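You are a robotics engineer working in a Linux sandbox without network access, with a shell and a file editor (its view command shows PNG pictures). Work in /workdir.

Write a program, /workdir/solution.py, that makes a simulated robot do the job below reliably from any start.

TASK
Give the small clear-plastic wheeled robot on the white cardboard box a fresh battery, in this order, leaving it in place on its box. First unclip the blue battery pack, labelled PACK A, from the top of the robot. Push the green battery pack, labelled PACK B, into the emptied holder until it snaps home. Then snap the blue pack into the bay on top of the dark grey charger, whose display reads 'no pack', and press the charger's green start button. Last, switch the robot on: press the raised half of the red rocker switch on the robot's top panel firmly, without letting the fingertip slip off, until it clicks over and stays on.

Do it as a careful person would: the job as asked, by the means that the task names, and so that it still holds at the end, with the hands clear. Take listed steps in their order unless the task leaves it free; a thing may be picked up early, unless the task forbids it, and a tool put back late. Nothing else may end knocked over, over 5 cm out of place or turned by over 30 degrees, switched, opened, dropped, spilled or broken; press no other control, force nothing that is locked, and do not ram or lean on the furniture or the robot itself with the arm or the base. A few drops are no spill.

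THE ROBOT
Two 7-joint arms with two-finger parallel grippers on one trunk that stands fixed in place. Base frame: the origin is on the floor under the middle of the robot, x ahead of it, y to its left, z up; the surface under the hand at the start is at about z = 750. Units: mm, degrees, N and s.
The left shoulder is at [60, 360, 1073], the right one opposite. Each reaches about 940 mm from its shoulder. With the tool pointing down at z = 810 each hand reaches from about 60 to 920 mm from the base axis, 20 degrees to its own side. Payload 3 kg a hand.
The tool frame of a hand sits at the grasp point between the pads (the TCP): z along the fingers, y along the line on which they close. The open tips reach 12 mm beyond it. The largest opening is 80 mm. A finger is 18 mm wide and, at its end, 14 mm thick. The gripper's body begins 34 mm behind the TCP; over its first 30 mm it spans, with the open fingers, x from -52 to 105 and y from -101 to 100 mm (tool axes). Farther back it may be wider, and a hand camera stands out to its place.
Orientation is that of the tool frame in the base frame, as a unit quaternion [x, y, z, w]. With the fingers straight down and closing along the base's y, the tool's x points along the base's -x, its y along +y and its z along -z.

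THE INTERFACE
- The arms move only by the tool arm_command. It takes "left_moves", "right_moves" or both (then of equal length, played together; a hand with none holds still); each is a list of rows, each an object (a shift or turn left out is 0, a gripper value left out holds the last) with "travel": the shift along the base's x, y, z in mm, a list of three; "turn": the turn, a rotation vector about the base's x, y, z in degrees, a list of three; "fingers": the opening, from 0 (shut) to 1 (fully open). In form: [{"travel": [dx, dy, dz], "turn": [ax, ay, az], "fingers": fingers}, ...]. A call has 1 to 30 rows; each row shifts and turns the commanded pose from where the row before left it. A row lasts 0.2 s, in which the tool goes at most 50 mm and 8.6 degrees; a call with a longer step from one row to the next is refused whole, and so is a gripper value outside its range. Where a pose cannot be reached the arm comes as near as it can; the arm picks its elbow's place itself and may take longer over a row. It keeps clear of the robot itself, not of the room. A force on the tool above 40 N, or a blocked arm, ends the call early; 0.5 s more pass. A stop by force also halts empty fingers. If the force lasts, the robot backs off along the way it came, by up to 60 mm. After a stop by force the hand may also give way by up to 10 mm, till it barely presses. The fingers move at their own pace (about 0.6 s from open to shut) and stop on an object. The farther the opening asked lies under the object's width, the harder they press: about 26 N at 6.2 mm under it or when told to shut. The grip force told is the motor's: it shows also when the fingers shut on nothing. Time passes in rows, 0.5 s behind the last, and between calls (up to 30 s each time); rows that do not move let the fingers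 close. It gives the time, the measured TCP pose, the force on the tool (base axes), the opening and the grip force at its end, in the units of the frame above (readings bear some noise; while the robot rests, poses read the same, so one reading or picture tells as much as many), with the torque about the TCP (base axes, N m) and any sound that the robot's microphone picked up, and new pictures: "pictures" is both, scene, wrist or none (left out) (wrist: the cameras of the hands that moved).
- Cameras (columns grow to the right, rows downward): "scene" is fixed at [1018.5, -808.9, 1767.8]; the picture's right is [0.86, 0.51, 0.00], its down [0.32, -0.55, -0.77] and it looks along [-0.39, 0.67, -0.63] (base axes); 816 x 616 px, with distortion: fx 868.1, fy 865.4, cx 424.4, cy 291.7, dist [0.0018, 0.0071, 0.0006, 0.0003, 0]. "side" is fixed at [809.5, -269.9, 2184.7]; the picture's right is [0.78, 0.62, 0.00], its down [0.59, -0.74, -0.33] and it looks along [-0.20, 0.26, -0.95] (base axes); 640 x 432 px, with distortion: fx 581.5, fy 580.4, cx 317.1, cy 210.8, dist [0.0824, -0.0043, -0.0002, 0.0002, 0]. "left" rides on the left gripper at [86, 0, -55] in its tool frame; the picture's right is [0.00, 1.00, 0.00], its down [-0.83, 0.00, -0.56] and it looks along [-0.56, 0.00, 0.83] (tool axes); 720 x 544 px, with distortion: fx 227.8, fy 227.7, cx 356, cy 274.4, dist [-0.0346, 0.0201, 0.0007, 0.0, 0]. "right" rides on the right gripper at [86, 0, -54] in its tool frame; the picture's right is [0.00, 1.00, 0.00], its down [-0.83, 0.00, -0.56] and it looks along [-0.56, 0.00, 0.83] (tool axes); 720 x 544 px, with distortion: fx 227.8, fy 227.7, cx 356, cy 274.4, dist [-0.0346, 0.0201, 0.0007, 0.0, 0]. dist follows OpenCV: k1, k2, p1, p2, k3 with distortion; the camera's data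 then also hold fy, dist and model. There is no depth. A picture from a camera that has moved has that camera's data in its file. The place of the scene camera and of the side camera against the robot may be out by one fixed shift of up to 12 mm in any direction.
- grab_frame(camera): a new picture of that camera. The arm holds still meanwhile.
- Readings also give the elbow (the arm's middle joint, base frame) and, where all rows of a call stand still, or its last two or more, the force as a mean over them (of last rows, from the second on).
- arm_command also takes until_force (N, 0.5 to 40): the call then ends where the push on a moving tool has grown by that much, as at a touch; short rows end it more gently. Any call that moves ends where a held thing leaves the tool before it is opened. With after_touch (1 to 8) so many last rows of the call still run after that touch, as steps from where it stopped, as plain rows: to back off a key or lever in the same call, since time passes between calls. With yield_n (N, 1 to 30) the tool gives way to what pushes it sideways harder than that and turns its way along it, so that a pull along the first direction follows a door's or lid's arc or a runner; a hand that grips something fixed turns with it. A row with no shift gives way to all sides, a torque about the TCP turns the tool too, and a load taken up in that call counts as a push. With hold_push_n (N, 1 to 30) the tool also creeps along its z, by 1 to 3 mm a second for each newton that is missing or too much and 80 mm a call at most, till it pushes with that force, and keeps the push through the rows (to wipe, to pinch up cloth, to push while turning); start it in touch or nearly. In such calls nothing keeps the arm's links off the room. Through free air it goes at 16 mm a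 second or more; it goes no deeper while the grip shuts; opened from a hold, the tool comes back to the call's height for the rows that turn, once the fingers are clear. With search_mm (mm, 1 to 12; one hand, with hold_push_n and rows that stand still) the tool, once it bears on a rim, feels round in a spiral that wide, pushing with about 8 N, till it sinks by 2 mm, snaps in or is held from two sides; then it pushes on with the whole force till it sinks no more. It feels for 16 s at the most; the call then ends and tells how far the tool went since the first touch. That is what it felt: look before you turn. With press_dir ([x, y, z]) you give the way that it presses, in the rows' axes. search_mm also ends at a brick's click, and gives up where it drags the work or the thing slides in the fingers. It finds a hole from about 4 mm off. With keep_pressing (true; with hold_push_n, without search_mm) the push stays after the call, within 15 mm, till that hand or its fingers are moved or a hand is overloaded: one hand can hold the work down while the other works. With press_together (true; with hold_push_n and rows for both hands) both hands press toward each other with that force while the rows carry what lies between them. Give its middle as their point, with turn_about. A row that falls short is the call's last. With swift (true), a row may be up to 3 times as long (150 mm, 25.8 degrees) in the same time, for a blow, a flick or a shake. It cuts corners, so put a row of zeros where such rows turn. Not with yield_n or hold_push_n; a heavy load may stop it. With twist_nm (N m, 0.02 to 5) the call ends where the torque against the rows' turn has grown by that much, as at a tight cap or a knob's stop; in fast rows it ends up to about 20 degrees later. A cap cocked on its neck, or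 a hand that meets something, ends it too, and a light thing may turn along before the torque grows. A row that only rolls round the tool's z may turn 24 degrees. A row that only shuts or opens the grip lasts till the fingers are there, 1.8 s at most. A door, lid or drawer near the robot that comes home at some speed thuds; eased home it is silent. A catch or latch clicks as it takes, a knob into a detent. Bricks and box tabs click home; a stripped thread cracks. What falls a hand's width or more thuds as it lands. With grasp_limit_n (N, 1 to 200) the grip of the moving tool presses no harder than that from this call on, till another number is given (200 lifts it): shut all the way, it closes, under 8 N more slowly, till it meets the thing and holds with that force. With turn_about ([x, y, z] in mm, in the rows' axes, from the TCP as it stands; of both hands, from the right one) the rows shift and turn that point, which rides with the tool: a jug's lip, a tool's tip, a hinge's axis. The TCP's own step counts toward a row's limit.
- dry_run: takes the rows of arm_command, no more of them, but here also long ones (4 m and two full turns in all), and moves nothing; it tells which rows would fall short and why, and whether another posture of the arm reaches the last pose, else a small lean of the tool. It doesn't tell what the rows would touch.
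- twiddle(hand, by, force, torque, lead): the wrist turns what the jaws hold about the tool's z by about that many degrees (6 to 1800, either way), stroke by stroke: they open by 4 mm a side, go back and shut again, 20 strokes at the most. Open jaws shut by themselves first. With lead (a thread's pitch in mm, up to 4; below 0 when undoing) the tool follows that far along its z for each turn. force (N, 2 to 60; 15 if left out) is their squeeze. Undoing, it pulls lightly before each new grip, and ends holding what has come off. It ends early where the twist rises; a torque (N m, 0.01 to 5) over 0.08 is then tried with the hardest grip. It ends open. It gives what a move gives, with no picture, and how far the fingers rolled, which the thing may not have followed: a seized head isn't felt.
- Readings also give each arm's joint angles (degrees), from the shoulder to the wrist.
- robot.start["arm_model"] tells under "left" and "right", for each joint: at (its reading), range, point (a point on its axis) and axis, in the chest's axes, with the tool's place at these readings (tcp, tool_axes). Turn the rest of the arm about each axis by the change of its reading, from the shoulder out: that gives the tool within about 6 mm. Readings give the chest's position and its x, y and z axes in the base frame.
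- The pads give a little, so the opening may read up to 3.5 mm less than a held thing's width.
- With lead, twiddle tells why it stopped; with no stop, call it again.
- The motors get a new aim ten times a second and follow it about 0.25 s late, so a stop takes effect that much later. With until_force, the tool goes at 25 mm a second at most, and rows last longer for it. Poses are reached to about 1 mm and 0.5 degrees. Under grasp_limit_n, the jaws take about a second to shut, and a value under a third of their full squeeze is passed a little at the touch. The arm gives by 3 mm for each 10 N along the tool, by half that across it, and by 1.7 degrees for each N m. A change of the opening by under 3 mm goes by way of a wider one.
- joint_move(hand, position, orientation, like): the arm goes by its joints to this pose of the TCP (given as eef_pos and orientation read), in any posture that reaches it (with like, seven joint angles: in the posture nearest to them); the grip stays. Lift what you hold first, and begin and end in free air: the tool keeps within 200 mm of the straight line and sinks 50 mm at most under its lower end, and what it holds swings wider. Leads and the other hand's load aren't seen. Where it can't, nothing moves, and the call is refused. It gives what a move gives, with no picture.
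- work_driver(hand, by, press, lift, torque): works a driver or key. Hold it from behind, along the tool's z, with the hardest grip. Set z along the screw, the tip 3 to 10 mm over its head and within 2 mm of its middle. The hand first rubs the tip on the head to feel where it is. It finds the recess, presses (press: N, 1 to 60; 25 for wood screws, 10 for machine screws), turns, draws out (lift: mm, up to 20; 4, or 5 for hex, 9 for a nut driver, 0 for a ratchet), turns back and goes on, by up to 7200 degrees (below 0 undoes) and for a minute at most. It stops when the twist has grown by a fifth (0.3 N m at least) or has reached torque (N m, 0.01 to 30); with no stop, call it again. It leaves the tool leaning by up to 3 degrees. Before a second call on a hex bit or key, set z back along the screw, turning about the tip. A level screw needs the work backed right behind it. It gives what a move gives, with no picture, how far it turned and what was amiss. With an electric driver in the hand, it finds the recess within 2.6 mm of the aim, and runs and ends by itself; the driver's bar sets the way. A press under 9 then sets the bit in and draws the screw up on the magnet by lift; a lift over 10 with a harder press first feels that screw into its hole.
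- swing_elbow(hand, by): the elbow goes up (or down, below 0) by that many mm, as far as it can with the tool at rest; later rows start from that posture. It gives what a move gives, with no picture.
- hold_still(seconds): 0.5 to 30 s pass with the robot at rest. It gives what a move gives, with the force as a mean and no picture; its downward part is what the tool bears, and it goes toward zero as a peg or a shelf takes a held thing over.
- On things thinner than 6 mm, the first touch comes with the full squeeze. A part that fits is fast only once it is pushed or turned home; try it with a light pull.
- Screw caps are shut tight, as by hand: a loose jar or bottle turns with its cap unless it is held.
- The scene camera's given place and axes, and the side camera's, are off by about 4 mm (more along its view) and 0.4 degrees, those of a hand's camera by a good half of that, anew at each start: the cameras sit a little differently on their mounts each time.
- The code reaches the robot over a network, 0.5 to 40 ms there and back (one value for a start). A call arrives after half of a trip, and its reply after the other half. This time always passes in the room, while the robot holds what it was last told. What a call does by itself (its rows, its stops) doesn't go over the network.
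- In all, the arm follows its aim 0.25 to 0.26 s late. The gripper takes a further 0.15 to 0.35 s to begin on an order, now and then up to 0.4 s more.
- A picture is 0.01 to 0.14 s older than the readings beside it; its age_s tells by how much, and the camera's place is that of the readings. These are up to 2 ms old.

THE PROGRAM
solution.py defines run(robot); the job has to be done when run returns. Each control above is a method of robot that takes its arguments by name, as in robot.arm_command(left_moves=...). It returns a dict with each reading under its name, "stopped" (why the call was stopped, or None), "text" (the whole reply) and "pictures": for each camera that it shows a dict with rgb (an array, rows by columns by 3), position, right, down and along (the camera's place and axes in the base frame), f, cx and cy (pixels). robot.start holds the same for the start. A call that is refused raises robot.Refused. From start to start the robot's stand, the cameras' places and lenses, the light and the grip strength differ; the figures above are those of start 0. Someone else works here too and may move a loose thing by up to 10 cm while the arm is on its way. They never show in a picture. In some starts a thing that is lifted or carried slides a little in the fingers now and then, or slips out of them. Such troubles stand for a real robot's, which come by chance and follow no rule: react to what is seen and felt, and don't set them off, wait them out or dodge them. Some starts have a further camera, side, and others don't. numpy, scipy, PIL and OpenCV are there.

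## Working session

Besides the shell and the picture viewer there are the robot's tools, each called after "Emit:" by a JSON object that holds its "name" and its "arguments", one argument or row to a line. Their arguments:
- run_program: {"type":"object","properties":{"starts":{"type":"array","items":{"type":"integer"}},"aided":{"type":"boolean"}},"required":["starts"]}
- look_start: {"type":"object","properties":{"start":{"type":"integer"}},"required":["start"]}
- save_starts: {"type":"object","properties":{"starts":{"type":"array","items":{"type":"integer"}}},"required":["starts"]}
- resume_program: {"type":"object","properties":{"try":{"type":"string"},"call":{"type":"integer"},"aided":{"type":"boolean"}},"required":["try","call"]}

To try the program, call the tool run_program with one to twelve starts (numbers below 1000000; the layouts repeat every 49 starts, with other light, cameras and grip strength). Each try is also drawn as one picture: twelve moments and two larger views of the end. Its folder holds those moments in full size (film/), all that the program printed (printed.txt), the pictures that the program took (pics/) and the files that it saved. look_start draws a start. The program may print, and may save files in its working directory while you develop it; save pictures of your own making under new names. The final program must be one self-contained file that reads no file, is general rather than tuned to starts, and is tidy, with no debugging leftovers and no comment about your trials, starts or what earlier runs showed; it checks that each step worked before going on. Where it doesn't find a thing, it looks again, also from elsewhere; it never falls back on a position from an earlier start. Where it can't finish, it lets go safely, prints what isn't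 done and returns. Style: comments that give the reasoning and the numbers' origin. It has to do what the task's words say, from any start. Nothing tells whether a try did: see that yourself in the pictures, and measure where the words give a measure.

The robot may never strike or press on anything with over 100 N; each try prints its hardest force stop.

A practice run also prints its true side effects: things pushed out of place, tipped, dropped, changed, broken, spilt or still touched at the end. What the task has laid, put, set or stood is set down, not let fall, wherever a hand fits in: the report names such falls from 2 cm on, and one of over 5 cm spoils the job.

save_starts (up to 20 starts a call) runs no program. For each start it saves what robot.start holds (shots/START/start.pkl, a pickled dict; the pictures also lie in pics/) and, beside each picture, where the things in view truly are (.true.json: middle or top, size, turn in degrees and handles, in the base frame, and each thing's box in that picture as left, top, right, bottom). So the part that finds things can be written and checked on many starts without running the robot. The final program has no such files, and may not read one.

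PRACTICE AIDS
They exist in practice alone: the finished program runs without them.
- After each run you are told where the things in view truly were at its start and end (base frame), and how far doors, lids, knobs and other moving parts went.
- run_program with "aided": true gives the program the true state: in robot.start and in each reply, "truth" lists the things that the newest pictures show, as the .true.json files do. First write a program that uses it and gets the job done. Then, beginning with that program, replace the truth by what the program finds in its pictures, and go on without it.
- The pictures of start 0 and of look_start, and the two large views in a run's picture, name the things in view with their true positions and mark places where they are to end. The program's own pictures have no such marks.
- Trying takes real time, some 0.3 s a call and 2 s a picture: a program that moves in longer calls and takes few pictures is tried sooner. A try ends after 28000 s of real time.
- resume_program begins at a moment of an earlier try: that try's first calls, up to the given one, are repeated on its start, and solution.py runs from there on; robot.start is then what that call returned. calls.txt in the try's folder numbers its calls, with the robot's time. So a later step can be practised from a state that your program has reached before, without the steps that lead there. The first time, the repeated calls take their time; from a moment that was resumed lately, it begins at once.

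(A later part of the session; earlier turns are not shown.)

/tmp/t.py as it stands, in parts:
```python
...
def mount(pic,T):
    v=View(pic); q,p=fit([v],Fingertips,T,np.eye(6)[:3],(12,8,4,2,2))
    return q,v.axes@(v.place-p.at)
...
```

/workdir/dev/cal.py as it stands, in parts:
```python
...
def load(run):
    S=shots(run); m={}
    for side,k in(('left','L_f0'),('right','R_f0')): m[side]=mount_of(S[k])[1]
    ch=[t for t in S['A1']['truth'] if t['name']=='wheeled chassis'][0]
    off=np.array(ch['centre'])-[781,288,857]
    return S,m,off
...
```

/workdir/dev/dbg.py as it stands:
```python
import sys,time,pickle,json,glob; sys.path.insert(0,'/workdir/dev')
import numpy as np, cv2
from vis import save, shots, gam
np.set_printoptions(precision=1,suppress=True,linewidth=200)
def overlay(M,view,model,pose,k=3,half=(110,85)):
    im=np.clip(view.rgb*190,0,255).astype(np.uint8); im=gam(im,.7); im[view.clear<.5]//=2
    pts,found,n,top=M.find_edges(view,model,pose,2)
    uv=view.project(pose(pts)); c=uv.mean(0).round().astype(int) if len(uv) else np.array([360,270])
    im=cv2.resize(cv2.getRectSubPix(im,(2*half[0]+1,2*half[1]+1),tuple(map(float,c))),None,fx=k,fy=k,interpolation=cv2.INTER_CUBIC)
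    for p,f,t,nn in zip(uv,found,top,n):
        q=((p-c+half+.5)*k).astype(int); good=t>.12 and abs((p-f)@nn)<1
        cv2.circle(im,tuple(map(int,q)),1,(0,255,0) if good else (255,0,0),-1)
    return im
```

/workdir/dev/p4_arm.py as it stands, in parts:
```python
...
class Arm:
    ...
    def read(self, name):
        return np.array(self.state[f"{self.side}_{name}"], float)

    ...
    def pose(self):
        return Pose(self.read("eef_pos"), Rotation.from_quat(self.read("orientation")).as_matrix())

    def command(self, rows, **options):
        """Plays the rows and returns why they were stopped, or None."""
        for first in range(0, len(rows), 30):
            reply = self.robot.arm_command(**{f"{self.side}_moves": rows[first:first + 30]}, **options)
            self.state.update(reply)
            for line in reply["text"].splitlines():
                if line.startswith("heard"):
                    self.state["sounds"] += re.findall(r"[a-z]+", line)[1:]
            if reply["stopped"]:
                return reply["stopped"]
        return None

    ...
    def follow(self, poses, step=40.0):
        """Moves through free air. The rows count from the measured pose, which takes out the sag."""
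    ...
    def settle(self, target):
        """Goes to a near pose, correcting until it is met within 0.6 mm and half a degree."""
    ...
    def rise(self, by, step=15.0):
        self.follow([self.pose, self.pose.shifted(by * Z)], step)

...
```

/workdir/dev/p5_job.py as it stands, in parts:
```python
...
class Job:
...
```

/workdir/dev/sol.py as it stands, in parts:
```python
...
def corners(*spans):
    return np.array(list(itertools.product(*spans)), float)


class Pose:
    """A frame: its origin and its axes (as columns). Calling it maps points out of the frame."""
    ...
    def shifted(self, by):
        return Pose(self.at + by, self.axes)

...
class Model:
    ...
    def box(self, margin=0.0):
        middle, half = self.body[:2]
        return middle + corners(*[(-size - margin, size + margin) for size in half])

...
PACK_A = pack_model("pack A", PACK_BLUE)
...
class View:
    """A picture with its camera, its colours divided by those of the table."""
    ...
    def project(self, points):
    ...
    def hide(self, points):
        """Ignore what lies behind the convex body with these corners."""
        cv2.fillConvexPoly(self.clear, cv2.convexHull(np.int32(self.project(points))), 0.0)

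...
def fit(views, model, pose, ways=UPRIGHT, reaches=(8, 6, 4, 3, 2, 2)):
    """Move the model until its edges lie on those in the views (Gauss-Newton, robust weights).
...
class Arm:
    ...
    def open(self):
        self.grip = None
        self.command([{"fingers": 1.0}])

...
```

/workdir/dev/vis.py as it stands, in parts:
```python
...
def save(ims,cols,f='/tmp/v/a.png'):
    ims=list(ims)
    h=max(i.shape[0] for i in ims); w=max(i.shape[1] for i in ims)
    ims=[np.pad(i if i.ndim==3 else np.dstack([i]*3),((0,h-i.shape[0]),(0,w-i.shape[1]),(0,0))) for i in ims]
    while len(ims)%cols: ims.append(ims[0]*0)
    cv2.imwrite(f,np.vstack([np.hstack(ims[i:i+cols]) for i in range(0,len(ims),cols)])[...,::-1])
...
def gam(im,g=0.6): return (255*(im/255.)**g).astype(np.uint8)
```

View /workdir/runs/009_start101/film.png

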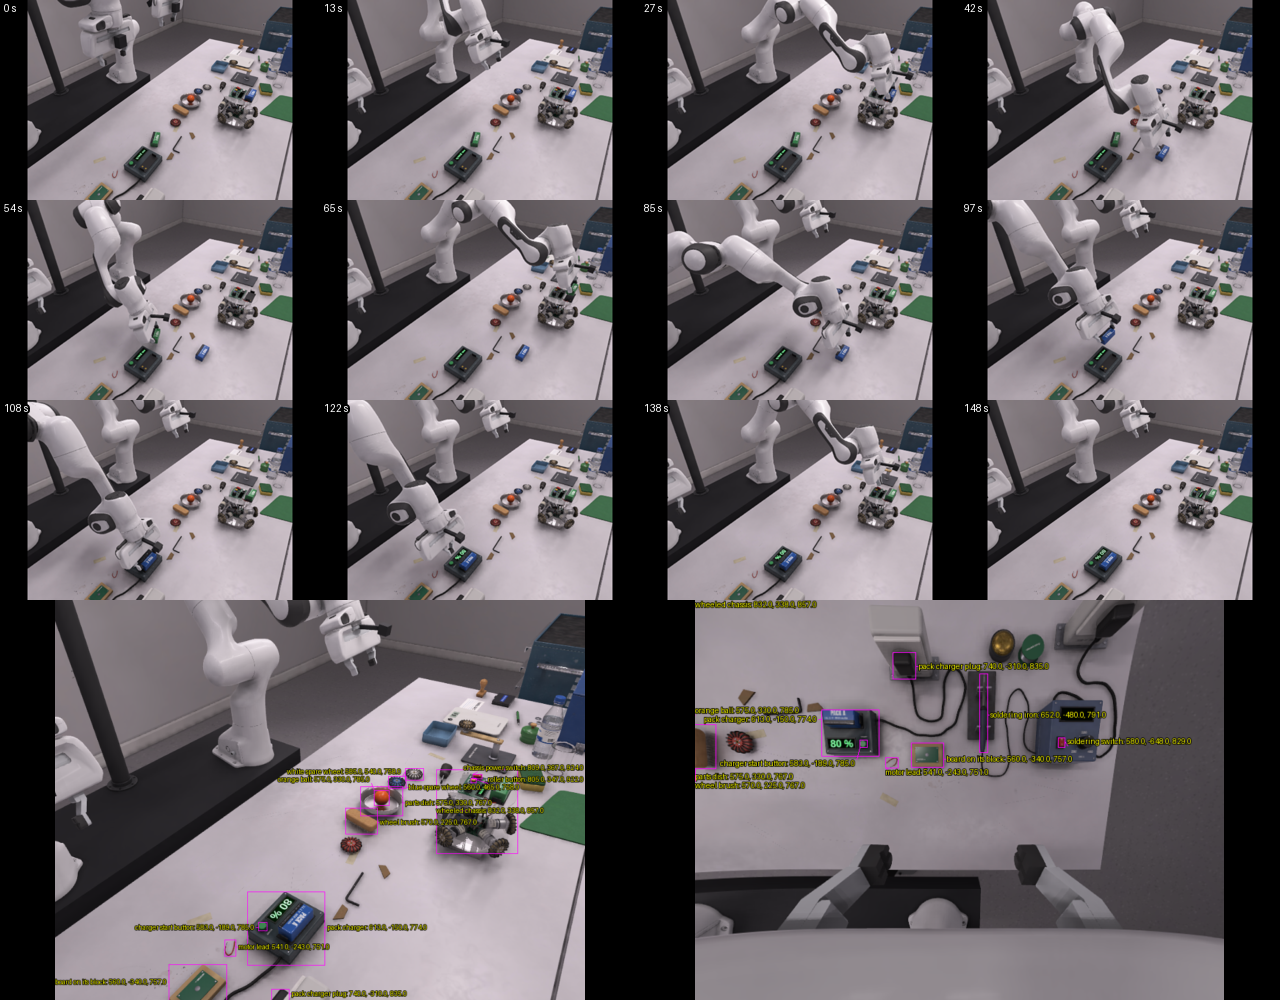

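```bash
cd /workdir/dev; cat > rp.py <<'E'
from dbg import *
import sol as M
from PIL import Image
from scipy.spatial.transform import Rotation as Rot
def meta(run):
    out={}
    for m in pickle.load(open(f'/workdir/runs/{run}/meta.pkl','rb')):
        m['pic']['rgb']=np.array(Image.open(f"/workdir/runs/{run}/pics/{m['call']:03d}_{m['cam']}.png").convert('RGB')); out.setdefault(m['call'],m) 
    return out
def tool(s): return M.Pose(s['pos'],Rot.from_quat(s['quat']).as_matrix())
def mount_of(s):
    v=M.View(s['pic']); T=tool(s)
    q,p=max((M.fit([v],M.Fingertips,T.shifted(d@v.axes),np.eye(6)[:3],(6,4,2,2)) for d in M.corners((-4,0,4),(-2,2),(-4,4))),key=lambda r:r[0])
    return q,v.axes@(v.place-p.at)
def mounts(S):
    out={}
    for side in('left','right'):
        c=[mount_of(s) for s in [s for s in S.values() if s['cam']==side and s['w']>79][:2]]
        if c: out[side]=max(c,key=lambda r:r[0])[1]
    return out
def view(s,mount,held=None):
    v=M.View(s['pic']); v.place=s['pos']+mount[s['cam']]@v.axes; T=tool(s); h=s['w']/2
    for sg in(-1,1):
        v.hide(T(M.corners((-10,10),(sg*(h-.5),sg*(h+15)),(-7,10))))
        v.hide(T(M.corners((-11,11),(sg*(h+7),sg*(h+35)),(-45,-6))))
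    row=int(v.project(T([25,0,-34]))[1]); v.clear[row:]=0
    if held is not None: v.hide(held(M.PACK_A.box(2)))
    return v
def crop(s,k=1.5): return cv2.resize(gam(s['pic']['rgb'][130:440,200:520],.7),None,fx=k,fy=k,interpolation=cv2.INTER_CUBIC)
E
cat > t9.py <<'E'
from rp import *
S=meta('009_start100'); T=meta('009_start101')
for c in S: print(c,S[c]['cam'],S[c]['pos'],round(tool(S[c]).tilt,1))
save([crop(S[13]),crop(S[46]),crop(S[41]),crop(T[67]),crop(T[76]),crop(T[88])],3)
E
python t9.py
```

```text
Traceback (most recent call last):
  File "/workdir/dev/t9.py", line 2, in <module>
    S=meta('009_start100'); T=meta('009_start101')
  File "/workdir/dev/rp.py", line 8, in meta
    m['pic']['rgb']=np.array(Image.open(f"/workdir/runs/{run}/pics/{m['call']:03d}_{m['cam']}.png").convert('RGB')); out.setdefault(m['call'],m)
                             ~~~~~~~~~~^^^^^^^^^^^^^^^^^^^^^^^^^^^^^^^^^^^^^^^^^^^^^^^^^^^^^^^^^^^^
FileNotFoundError: [Errno 2] No such file or directory: '/workdir/runs/009_start100/pics/003_left.png'
```

View /tmp/v/a.png

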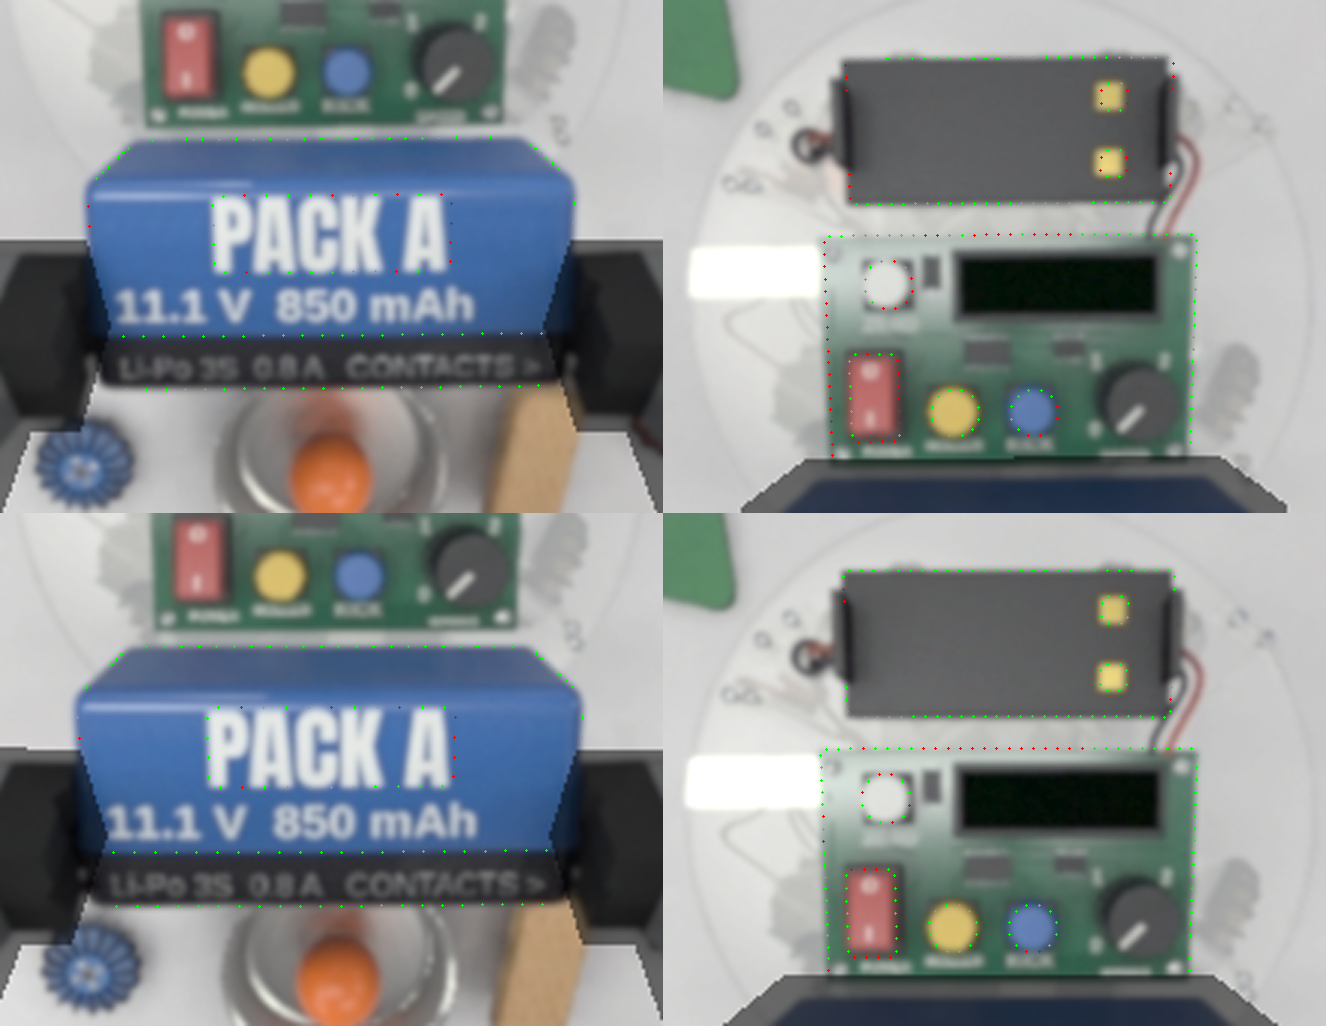

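```bash
cd /workdir/runs; ls 009_start100/pics | grep png | tr '\n' ' '; cat 009_start100/calls.txt | tr '\n' ';' | cut -c1-900; cat 009_start100/pics/000_left.json | head -c 600
```

```text
000_left.png 000_right.png 000_scene.png 000_side.png 005_left.png 009_right.png 013_left.png 018_left.png 029_left.png 031_left.png 039_left.png 050_left.png 053_left.png 059_left.png 068_left.png 068_scene.png 069_right.png 069_scene.png 1 6.2 s arm_command;2 12.3 s arm_command;3 13.1 s arm_command;4 20.5 s arm_command;5 23.0 s arm_command;6 23.8 s arm_command;7 27.8 s arm_command;8 30.5 s arm_command;9 31.2 s arm_command;10 32.7 s dry_run;11 32.7 s dry_run;12 35.2 s arm_command;13 36.0 s arm_command;14 38.1 s arm_command;15 38.9 s arm_command;16 39.7 s arm_command;17 40.4 s arm_command;18 42.0 s arm_command;19 43.1 s arm_command;20 45.4 s arm_command;21 46.5 s arm_command;22 47.3 s arm_command;23 51.3 s arm_command;24 52.0 s arm_command;25 53.2 s arm_command;26 55.3 s arm_command;27 56.4 s arm_command;28 58.0 s arm_command;29 60.1 s arm_command;30 60.8 s arm_command;31 62.7 s arm_command;32 63.4 s arm_command;33 64.1 s arm_command;34 64.9 s arm_command;35 66.4 s arm_command;36 68.1 s arm_command;37 70.4 s arm_command;38 71.6 s arm_command;39 72.3 s arm_command;40 76.2 s arm_command;41 76.9 s arm_command;42 80.3 s arm_co
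{"position": [426.1, 298.4, 1298.4], "right": [0.0011, 1.0, -0.0002], "down": [0.8263, -0.0008, 0.5632], "along": [0.5632, -0.0008, -0.8263], "f": 227.8, "cx": 356.0, "cy": 274.4, "fy": 227.7, "dist": [-0.0346, 0.0201, 0.0007, 0.0, 0], "model": "radial", "age_s": 0.039}
```

```bash
cd /workdir/dev; python - <<'E'
s=open('rp.py').read()
a=s.index("    out={}\n    for m in pickle");b=s.index("def tool")
s=s[:a]+'''    out={}
    files={c:[f for f in sorted(glob.glob(f'/workdir/runs/{run}/pics/*_{c}.png')) if '/000_' not in f] for c in('left','right')}
    for m in pickle.load(open(f'/workdir/runs/{run}/meta.pkl','rb')):
        m['pic']['rgb']=np.array(Image.open(files[m['cam']].pop(0)).convert('RGB')); out.setdefault(m['call'],m)
    return out
'''+s[b:]
open('rp.py','w').write(s)
E
python t9.py
```

```text
3 left [561.2, 150.5, 1080.6] 154.2
6 right [561.8, -199.8, 1079.4] 153.9
9 left [680.0, 334.0, 1080.2] 153.8
13 left [918.7, 284.7, 1006.0] 154.3
22 left [919.6, 284.8, 1007.4] 154.0
24 left [812.0, -16.3, 837.7] 153.7
30 left [625.9, -66.1, 839.6] 153.6
39 left [621.8, -64.1, 838.8] 153.9
41 left [871.1, 188.1, 1003.5] 153.9
46 left [919.4, 283.9, 977.4] 153.7
53 left [920.6, 282.4, 994.1] 154.3
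54 right [448.1, -414.9, 1118.8] 154.3
```

View /tmp/v/a.png

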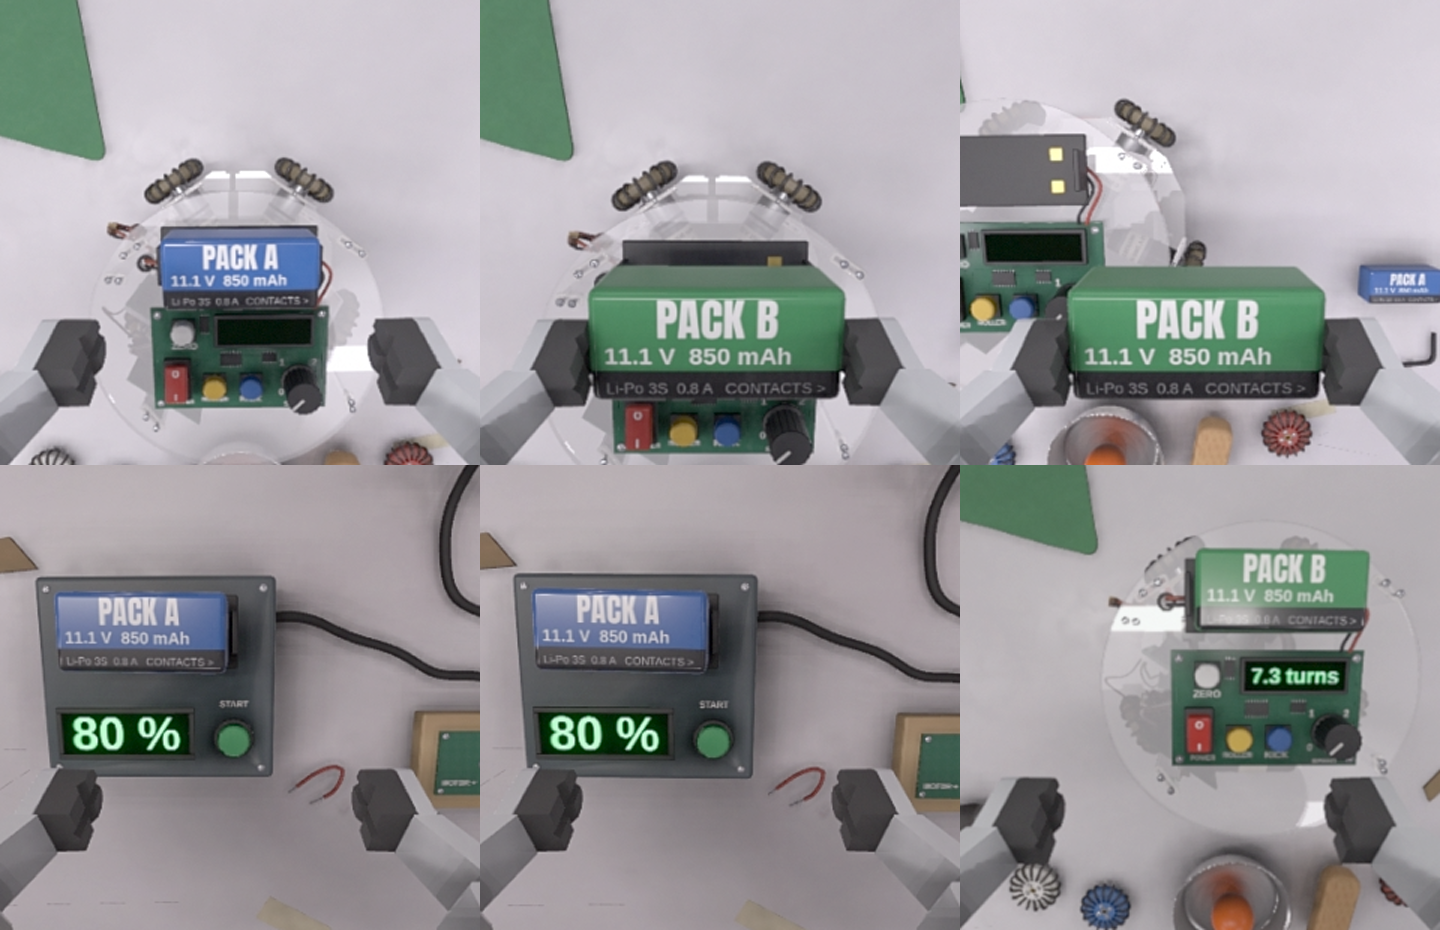

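```bash
cd /workdir/runs; grep -h -E "^(in1|in2|after|pull)" 008_*/printed.txt | cut -c1-420; grep -h -i -E "btn|button|rock" 00[5-7]*/printed.txt | grep -v TRUE | cut -c1-260 | head -30
```

```text
pull [818.2 282.4 972.7] cmd [820.  281.5 971. ] F [-0.2, 0.7, -1.2] M [0.03, 0.03, 0.02] w 71.7 None ['heard: pop']
in1 [817.8 281.8 945.4] cmd [820.  281.5 943. ] F [1.3, -0.5, 3.4] M [-0.01, 0.06, 0.04] w 71.7 None ['heard: snap']
in2 [818.5 281.9 945.4] cmd [818.5 281.9 945.4] F [-1.1, 0.1, 1.0] M [-0.02, -0.07, -0.06] w 71.7 stopped in row 8 (left hand): the force on the tool changed by as much as was asked; the commanded pose now lies on the row's line, as far along as the tool got []
after [818.4 282.1 945.5] cmd [818.5 281.9 945.4] F [0.3, -0.9, 2.3] M [-0.06, -0.14, 0.08] w 71.7 None []
pull [919.7 281.  970.6] cmd [920.  281.5 971. ] F [-0.3, 0.0, -0.7] M [0.02, 0.02, -0.03] w 71.5 None ['heard: pop']
in1 [919.6 281.7 945. ] cmd [920.  281.5 943. ] F [0.5, 0.4, 2.8] M [0.01, 0.07, -0.04] w 71.5 None ['heard: snap']
in2 [919.9 281.6 944.9] cmd [919.9 281.6 944.9] F [-1.0, -0.2, 1.7] M [-0.02, -0.03, -0.01] w 71.5 stopped in row 8 (left hand): the force on the tool changed by as much as was asked; the commanded pose now lies on the row's line, as far along as the tool got []
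after [920.1 281.5 944.9] cmd [919.9 281.6 944.9] F [-0.1, 0.0, 0.9] M [-0.12, -0.2, -0.04] w 71.5 None []
pull [817.9 282.3 971.1] cmd [820.  281.5 971. ] F [0.5, 0.2, -0.5] M [0.0, -0.05, 0.0] w 71.2 None ['heard: pop']
in1 [817.8 282.4 947. ] cmd [820.  281.5 943. ] F [1.6, 0.3, 4.0] M [0.06, -0.01, -0.04] w 71.2 None ['heard: snap']
in2 [818.6 282.3 946.7] cmd [818.6 282.3 946.7] F [-0.8, -0.3, 2.2] M [0.07, -0.1, -0.02] w 71.2 stopped in row 8 (left hand): the force on the tool changed by as much as was asked; the commanded pose now lies on the row's line, as far along as the tool got []
after [818.6 282.3 946.7] cmd [818.6 282.3 946.7] F [-0.5, -0.7, 2.5] M [0.11, -0.17, 0.01] w 71.2 None []
pull [870.  332.7 970.4] cmd [870.  331.5 971. ] F [-1.7, -0.5, -0.5] M [0.01, 0.01, 0.02] w 71.3 None ['heard: pop']
in1 [869.8 331.7 945.3] cmd [870.  331.5 943. ] F [1.4, 1.2, 2.9] M [0.04, 0.04, -0.03] w 71.3 None ['heard: snap']
in2 [870.3 331.7 945.2] cmd [870.3 331.7 945.2] F [-1.1, -0.1, 2.2] M [0.0, -0.13, -0.03] w 71.3 stopped in row 8 (left hand): the force on the tool changed by as much as was asked; the commanded pose now lies on the row's line, as far along as the tool got []
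after [869.9 331.6 945.3] cmd [870.3 331.7 945.2] F [1.5, -0.1, 2.0] M [-0.01, -0.17, -0.05] w 71.3 None []
  btn0 [ 634.9 -289.1  807.7] cmd [ 635.8 -289.   808.2] F [-0.5, -0.8, -0.4] M [0.01, 0.0, 0.03] w 0.1 None []
  btn1 [ 634.7 -289.2  806.4] cmd [ 635.8 -289.   806.7] F [0.5, 0.1, 0.0] M [-0.01, -0.03, -0.01] w 0.1 None []
  btn2 [ 634.7 -289.5  805.8] cmd [ 635.8 -289.   805.2] F [1.3, -0.7, 0.9] M [0.02, 0.02, 0.0] w 0.1 None []
  btn3 [ 634.2 -289.4  804.2] cmd [ 635.8 -289.   803.7] F [0.2, -0.5, 2.7] M [-0.01, 0.01, 0.02] w 0.1 None ['heard: click, click']
  btn4 [ 634.2 -289.4  804.1] cmd [ 635.8 -289.   802.2] F [0.3, -0.6, 4.7] M [-0.01, 0.04, 0.0] w 0.1 None []
  btn5 [ 634.2 -289.4  804. ] cmd [ 635.8 -289.   800.7] F [-1.1, -1.3, 8.5] M [-0.01, 0.02, 0.01] w 0.1 None []
  btn6 [ 634.2 -289.4  804. ] cmd [ 635.8 -289.   799.2] F [-2.1, -1.4, 11.8] M [-0.01, 0.07, 0.02] w 0.1 None []
```

```bash
cd /workdir; grep -h -A4 "btn6" runs/007*/printed.txt | cut -c1-250; cd dev; cat > mkx.sh <<'E'
# usage: mkx.sh exp.py  -> solution.py with an experiment as run()
cd /workdir/dev; python - "$1" <<'P'
import sys,pickle
am=pickle.load(open('/workdir/shots/0/start.pkl','rb'))['arm_model']
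s=''.join(open(f).read() for f in ['p1_geom.py','p2_models.py','p3_vision.py','p4_arm.py','p5_job.py'])
s+='\nAM=%r\n'%am+open(sys.argv[1]).read()+open('p9_debug.py').read()
open('../solution.py','w').write(s)
P
E
cat > x1.py <<'E'
def run(robot):
    robot.start.setdefault("arm_model", AM)
    job = Job(robot); a = job.right; top = a.pose
    def show(tag):
        print(tag, job.state["time"], (a.pose.at - top.at).round(1), a.read("ft_force"), job.state["sounds"], (job.state["stopped"] or "")[:20]); job.state["sounds"] = []
    def peek(tag):
        a.follow([a.pose, top]); show(" up"); a.follow([a.pose, top.shifted([-40, 0, 30])]); a.command([{}], pictures="wrist"); a.follow([a.pose, top]); a.settle(top)
    a.command([{"travel": [0, 0, -1.5]}] * 15, until_force=6); show("until6"); peek(1)
    a.command([{"travel": [0, 0, -1.5]}] * 15, until_force=6); show("until6"); peek(1)
    a.command([{"travel": [0, 0, -1.5]}] * 15, until_force=10); show("until10"); peek(1)
    a.command([{"travel": [0, 0, -1.5]}] * 10 + [{}] * 2); show("plain15"); peek(1)
    a.command([{"travel": [0, 0, -1.5]}] * 10 + [{}] * 2); show("plain15"); peek(1)
    a.command([{"travel": [0, 0, -1.5]}] * 15 + [{"travel": [0, 0, 5]}] * 2, until_force=6, after_touch=2); show("after"); peek(1)
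    a.command([{"travel": [0, 0, -1.5]}] * 15 + [{"travel": [0, 0, 5]}] * 2, until_force=6, after_touch=2); show("after"); peek(1)
E
sh mkx.sh x1.py
```

```text
  btn6 [ 634.2 -289.4  804. ] cmd [ 635.8 -289.   799.2] F [-2.1, -1.4, 11.8] M [-0.01, 0.07, 0.02] w 0.1 None []
up [ 626.7 -250.7  875.2] cmd [ 627.  -250.   876.5] F [0.1, -0.4, -0.2] M [0.03, 0.0, -0.02] w 79.9 None ['heard: click']
  sw0 [855.9 267.  945. ] cmd [854.3 269.  944.7] F [0.6, -1.0, 0.3] M [-0.01, 0.0, 0.01] w 0.0 None []
  sw1 [855.6 266.9 943.2] cmd [854.3 269.  943.2] F [0.0, -0.4, -0.3] M [-0.01, 0.02, -0.02] w 0.0 None []
  sw2 [854.8 266.9 943. ] cmd [854.3 269.  941.7] F [1.2, 0.2, 1.0] M [-0.04, -0.02, -0.01] w 0.0 None []
```

Emit:
{"name": "resume_program", "arguments": {
  "try": "009_start101",
  "call": 72
}}

```text
start 101: the program ran to its end; ended at 179 s after 55 calls; force stops 1, the hardest at 40 N; side effects: none; picture: runs/010_start101/film.png
truly, at the start (base frame, mm): wheeled chassis middle [831.0, 338.0, 857.0], turned -90.0 degrees; pack charger middle [613.0, -150.0, 774.0], turned -90.0 degrees; charger start button middle [583.0, -189.0, 785.0], slid to -0.0 (shut 0.0, open 2.0); chassis power switch middle [808.0, 366.0, 924.0], turned to -12.0 degrees (shut -12.0, open 12.0); spare battery pack middle [575.0, -15.0, 763.0], turned -66.0 degrees; orange ball middle [575.0, 330.0, 785.0], turned -90.0 degrees
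truly, at the end (base frame, mm): wheeled chassis middle [831.0, 339.0, 857.0], turned -90.0 degrees; pack charger middle [613.0, -150.0, 774.0], turned -90.0 degrees; charger start button middle [583.0, -189.0, 785.0], slid to -0.0 (shut 0.0, open 2.0); chassis power switch middle [808.0, 367.0, 924.0], turned to -12.0 degrees (shut -12.0, open 12.0); battery pack middle [637.0, -150.0, 800.0], turned -91.0 degrees; motor lead middle [541.0, -243.0, 751.0], turned -65.0 degrees; board on its block middle [560.0, -340.0, 757.0], turned -90.0 degrees; wood offcut middle [681.0, -53.0, 751.0], turned -90.0 degrees; pack charger plug middle [740.0, -310.0, 835.0], turned -90.0 degrees; pack charger cord middle [678.0, -355.0, 756.0]; hex key middle [680.0, 30.0, 752.0], turned -85.0 degrees; soldering iron middle [652.0, -480.0, 791.0], turned 0.0 degrees; iron rest middle [682.0, -480.0, 776.0], turned -90.0 degrees; wood offcut middle [703.0, 110.0, 751.0], turned -50.0 degrees; red spare wheel middle [590.0, 140.0, 758.0], turned -90.0 degrees; orange ball middle [575.0, 330.0, 785.0], turned -90.0 degrees
truly, parts that move: charger start button slides from 0 (shut) to 2 (open) mm: -0 at the start, -0 to 2 on the way, -0 at the end; chassis power switch turns from -12 (shut) to 12 (open) degrees: -12 at the start, -12 to -12 on the way, -12 at the end; soldering switch turns from -12 (shut) to 12 (open) degrees: -12 at the start, -12 to -12 on the way, -12 at the end; heat dial turns from 0 (shut) to 270 (open) degrees: 135 at the start, 135 to 135 on the way, 135 at the end; speed dial turns from 0 (shut) to 270 (open) degrees: 0 at the start, 0 to 0 on the way, 0 at the end; kick button slides from 0 (shut) to 2 (open) mm: -0 at the start, -0 to -0 on the way, -0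 at the end; roller button slides from 0 (shut) to 2 (open) mm: -0 at the start, -0 to -0 on the way, -0 at the end; dribbler roller turns from 0 (shut) to 360 (open) degrees: -0 at the start, -0 to -0 on the way, -0 at the end
until6 120.6 [  0.    0.3 -12.7] [-0.6 -0.2  1.7] ['click'] stopped in row 11 (r
 up 121.3 [-0.5 -0.5 -0.8] [-0.6  0.1  0.3] [] 
until6 129.9 [ -0.2   0.  -12.9] [ 0.6 -0.2  1.2] ['click'] stopped in row 13 (r
 up 130.7 [-0.4  1.2  0.4] [ 0.  -0.3 -0.5] [] 
until10 138.0 [  0.3   0.8 -12.9] [-0.2 -0.2  1.7] ['click'] stopped in row 14 (r
 up 138.8 [ 0.3  0.7 -0.2] [ 1.3 -0.5  1. ] [] 
plain15 146.3 [  0.7  -0.3 -12.7] [-0.4 -0.6  3.1] ['click', 'click', 'click', 'click'] stopped in row 11 (r
 up 147.1 [ 0.1  1.2 -0.6] [ 0.  -0.7 -0.1] ['click'] 
plain15 155.6 [ -1.1  -0.5 -13.1] [-1.  -0.5  6.1] ['click', 'click'] 
 up 156.3 [-0.5 -0.1 -2.8] [ 0.5  0.6 -0.5] [] 
after 164.9 [ 0.6  0.5 -4.6] [-1.   0.5 -0.3] ['click'] 
 up 165.6 [-0.3 -0.2  1.1] [-0.9  0.3 -0.6] [] 
after 173.0 [-0.9  0.7 -3.4] [-0.5  0.5 -0.6] ['click', 'click', 'click'] 
 up 173.8 [-0.9  0.4  0.9] [-1.   1.  -0.4] []
```

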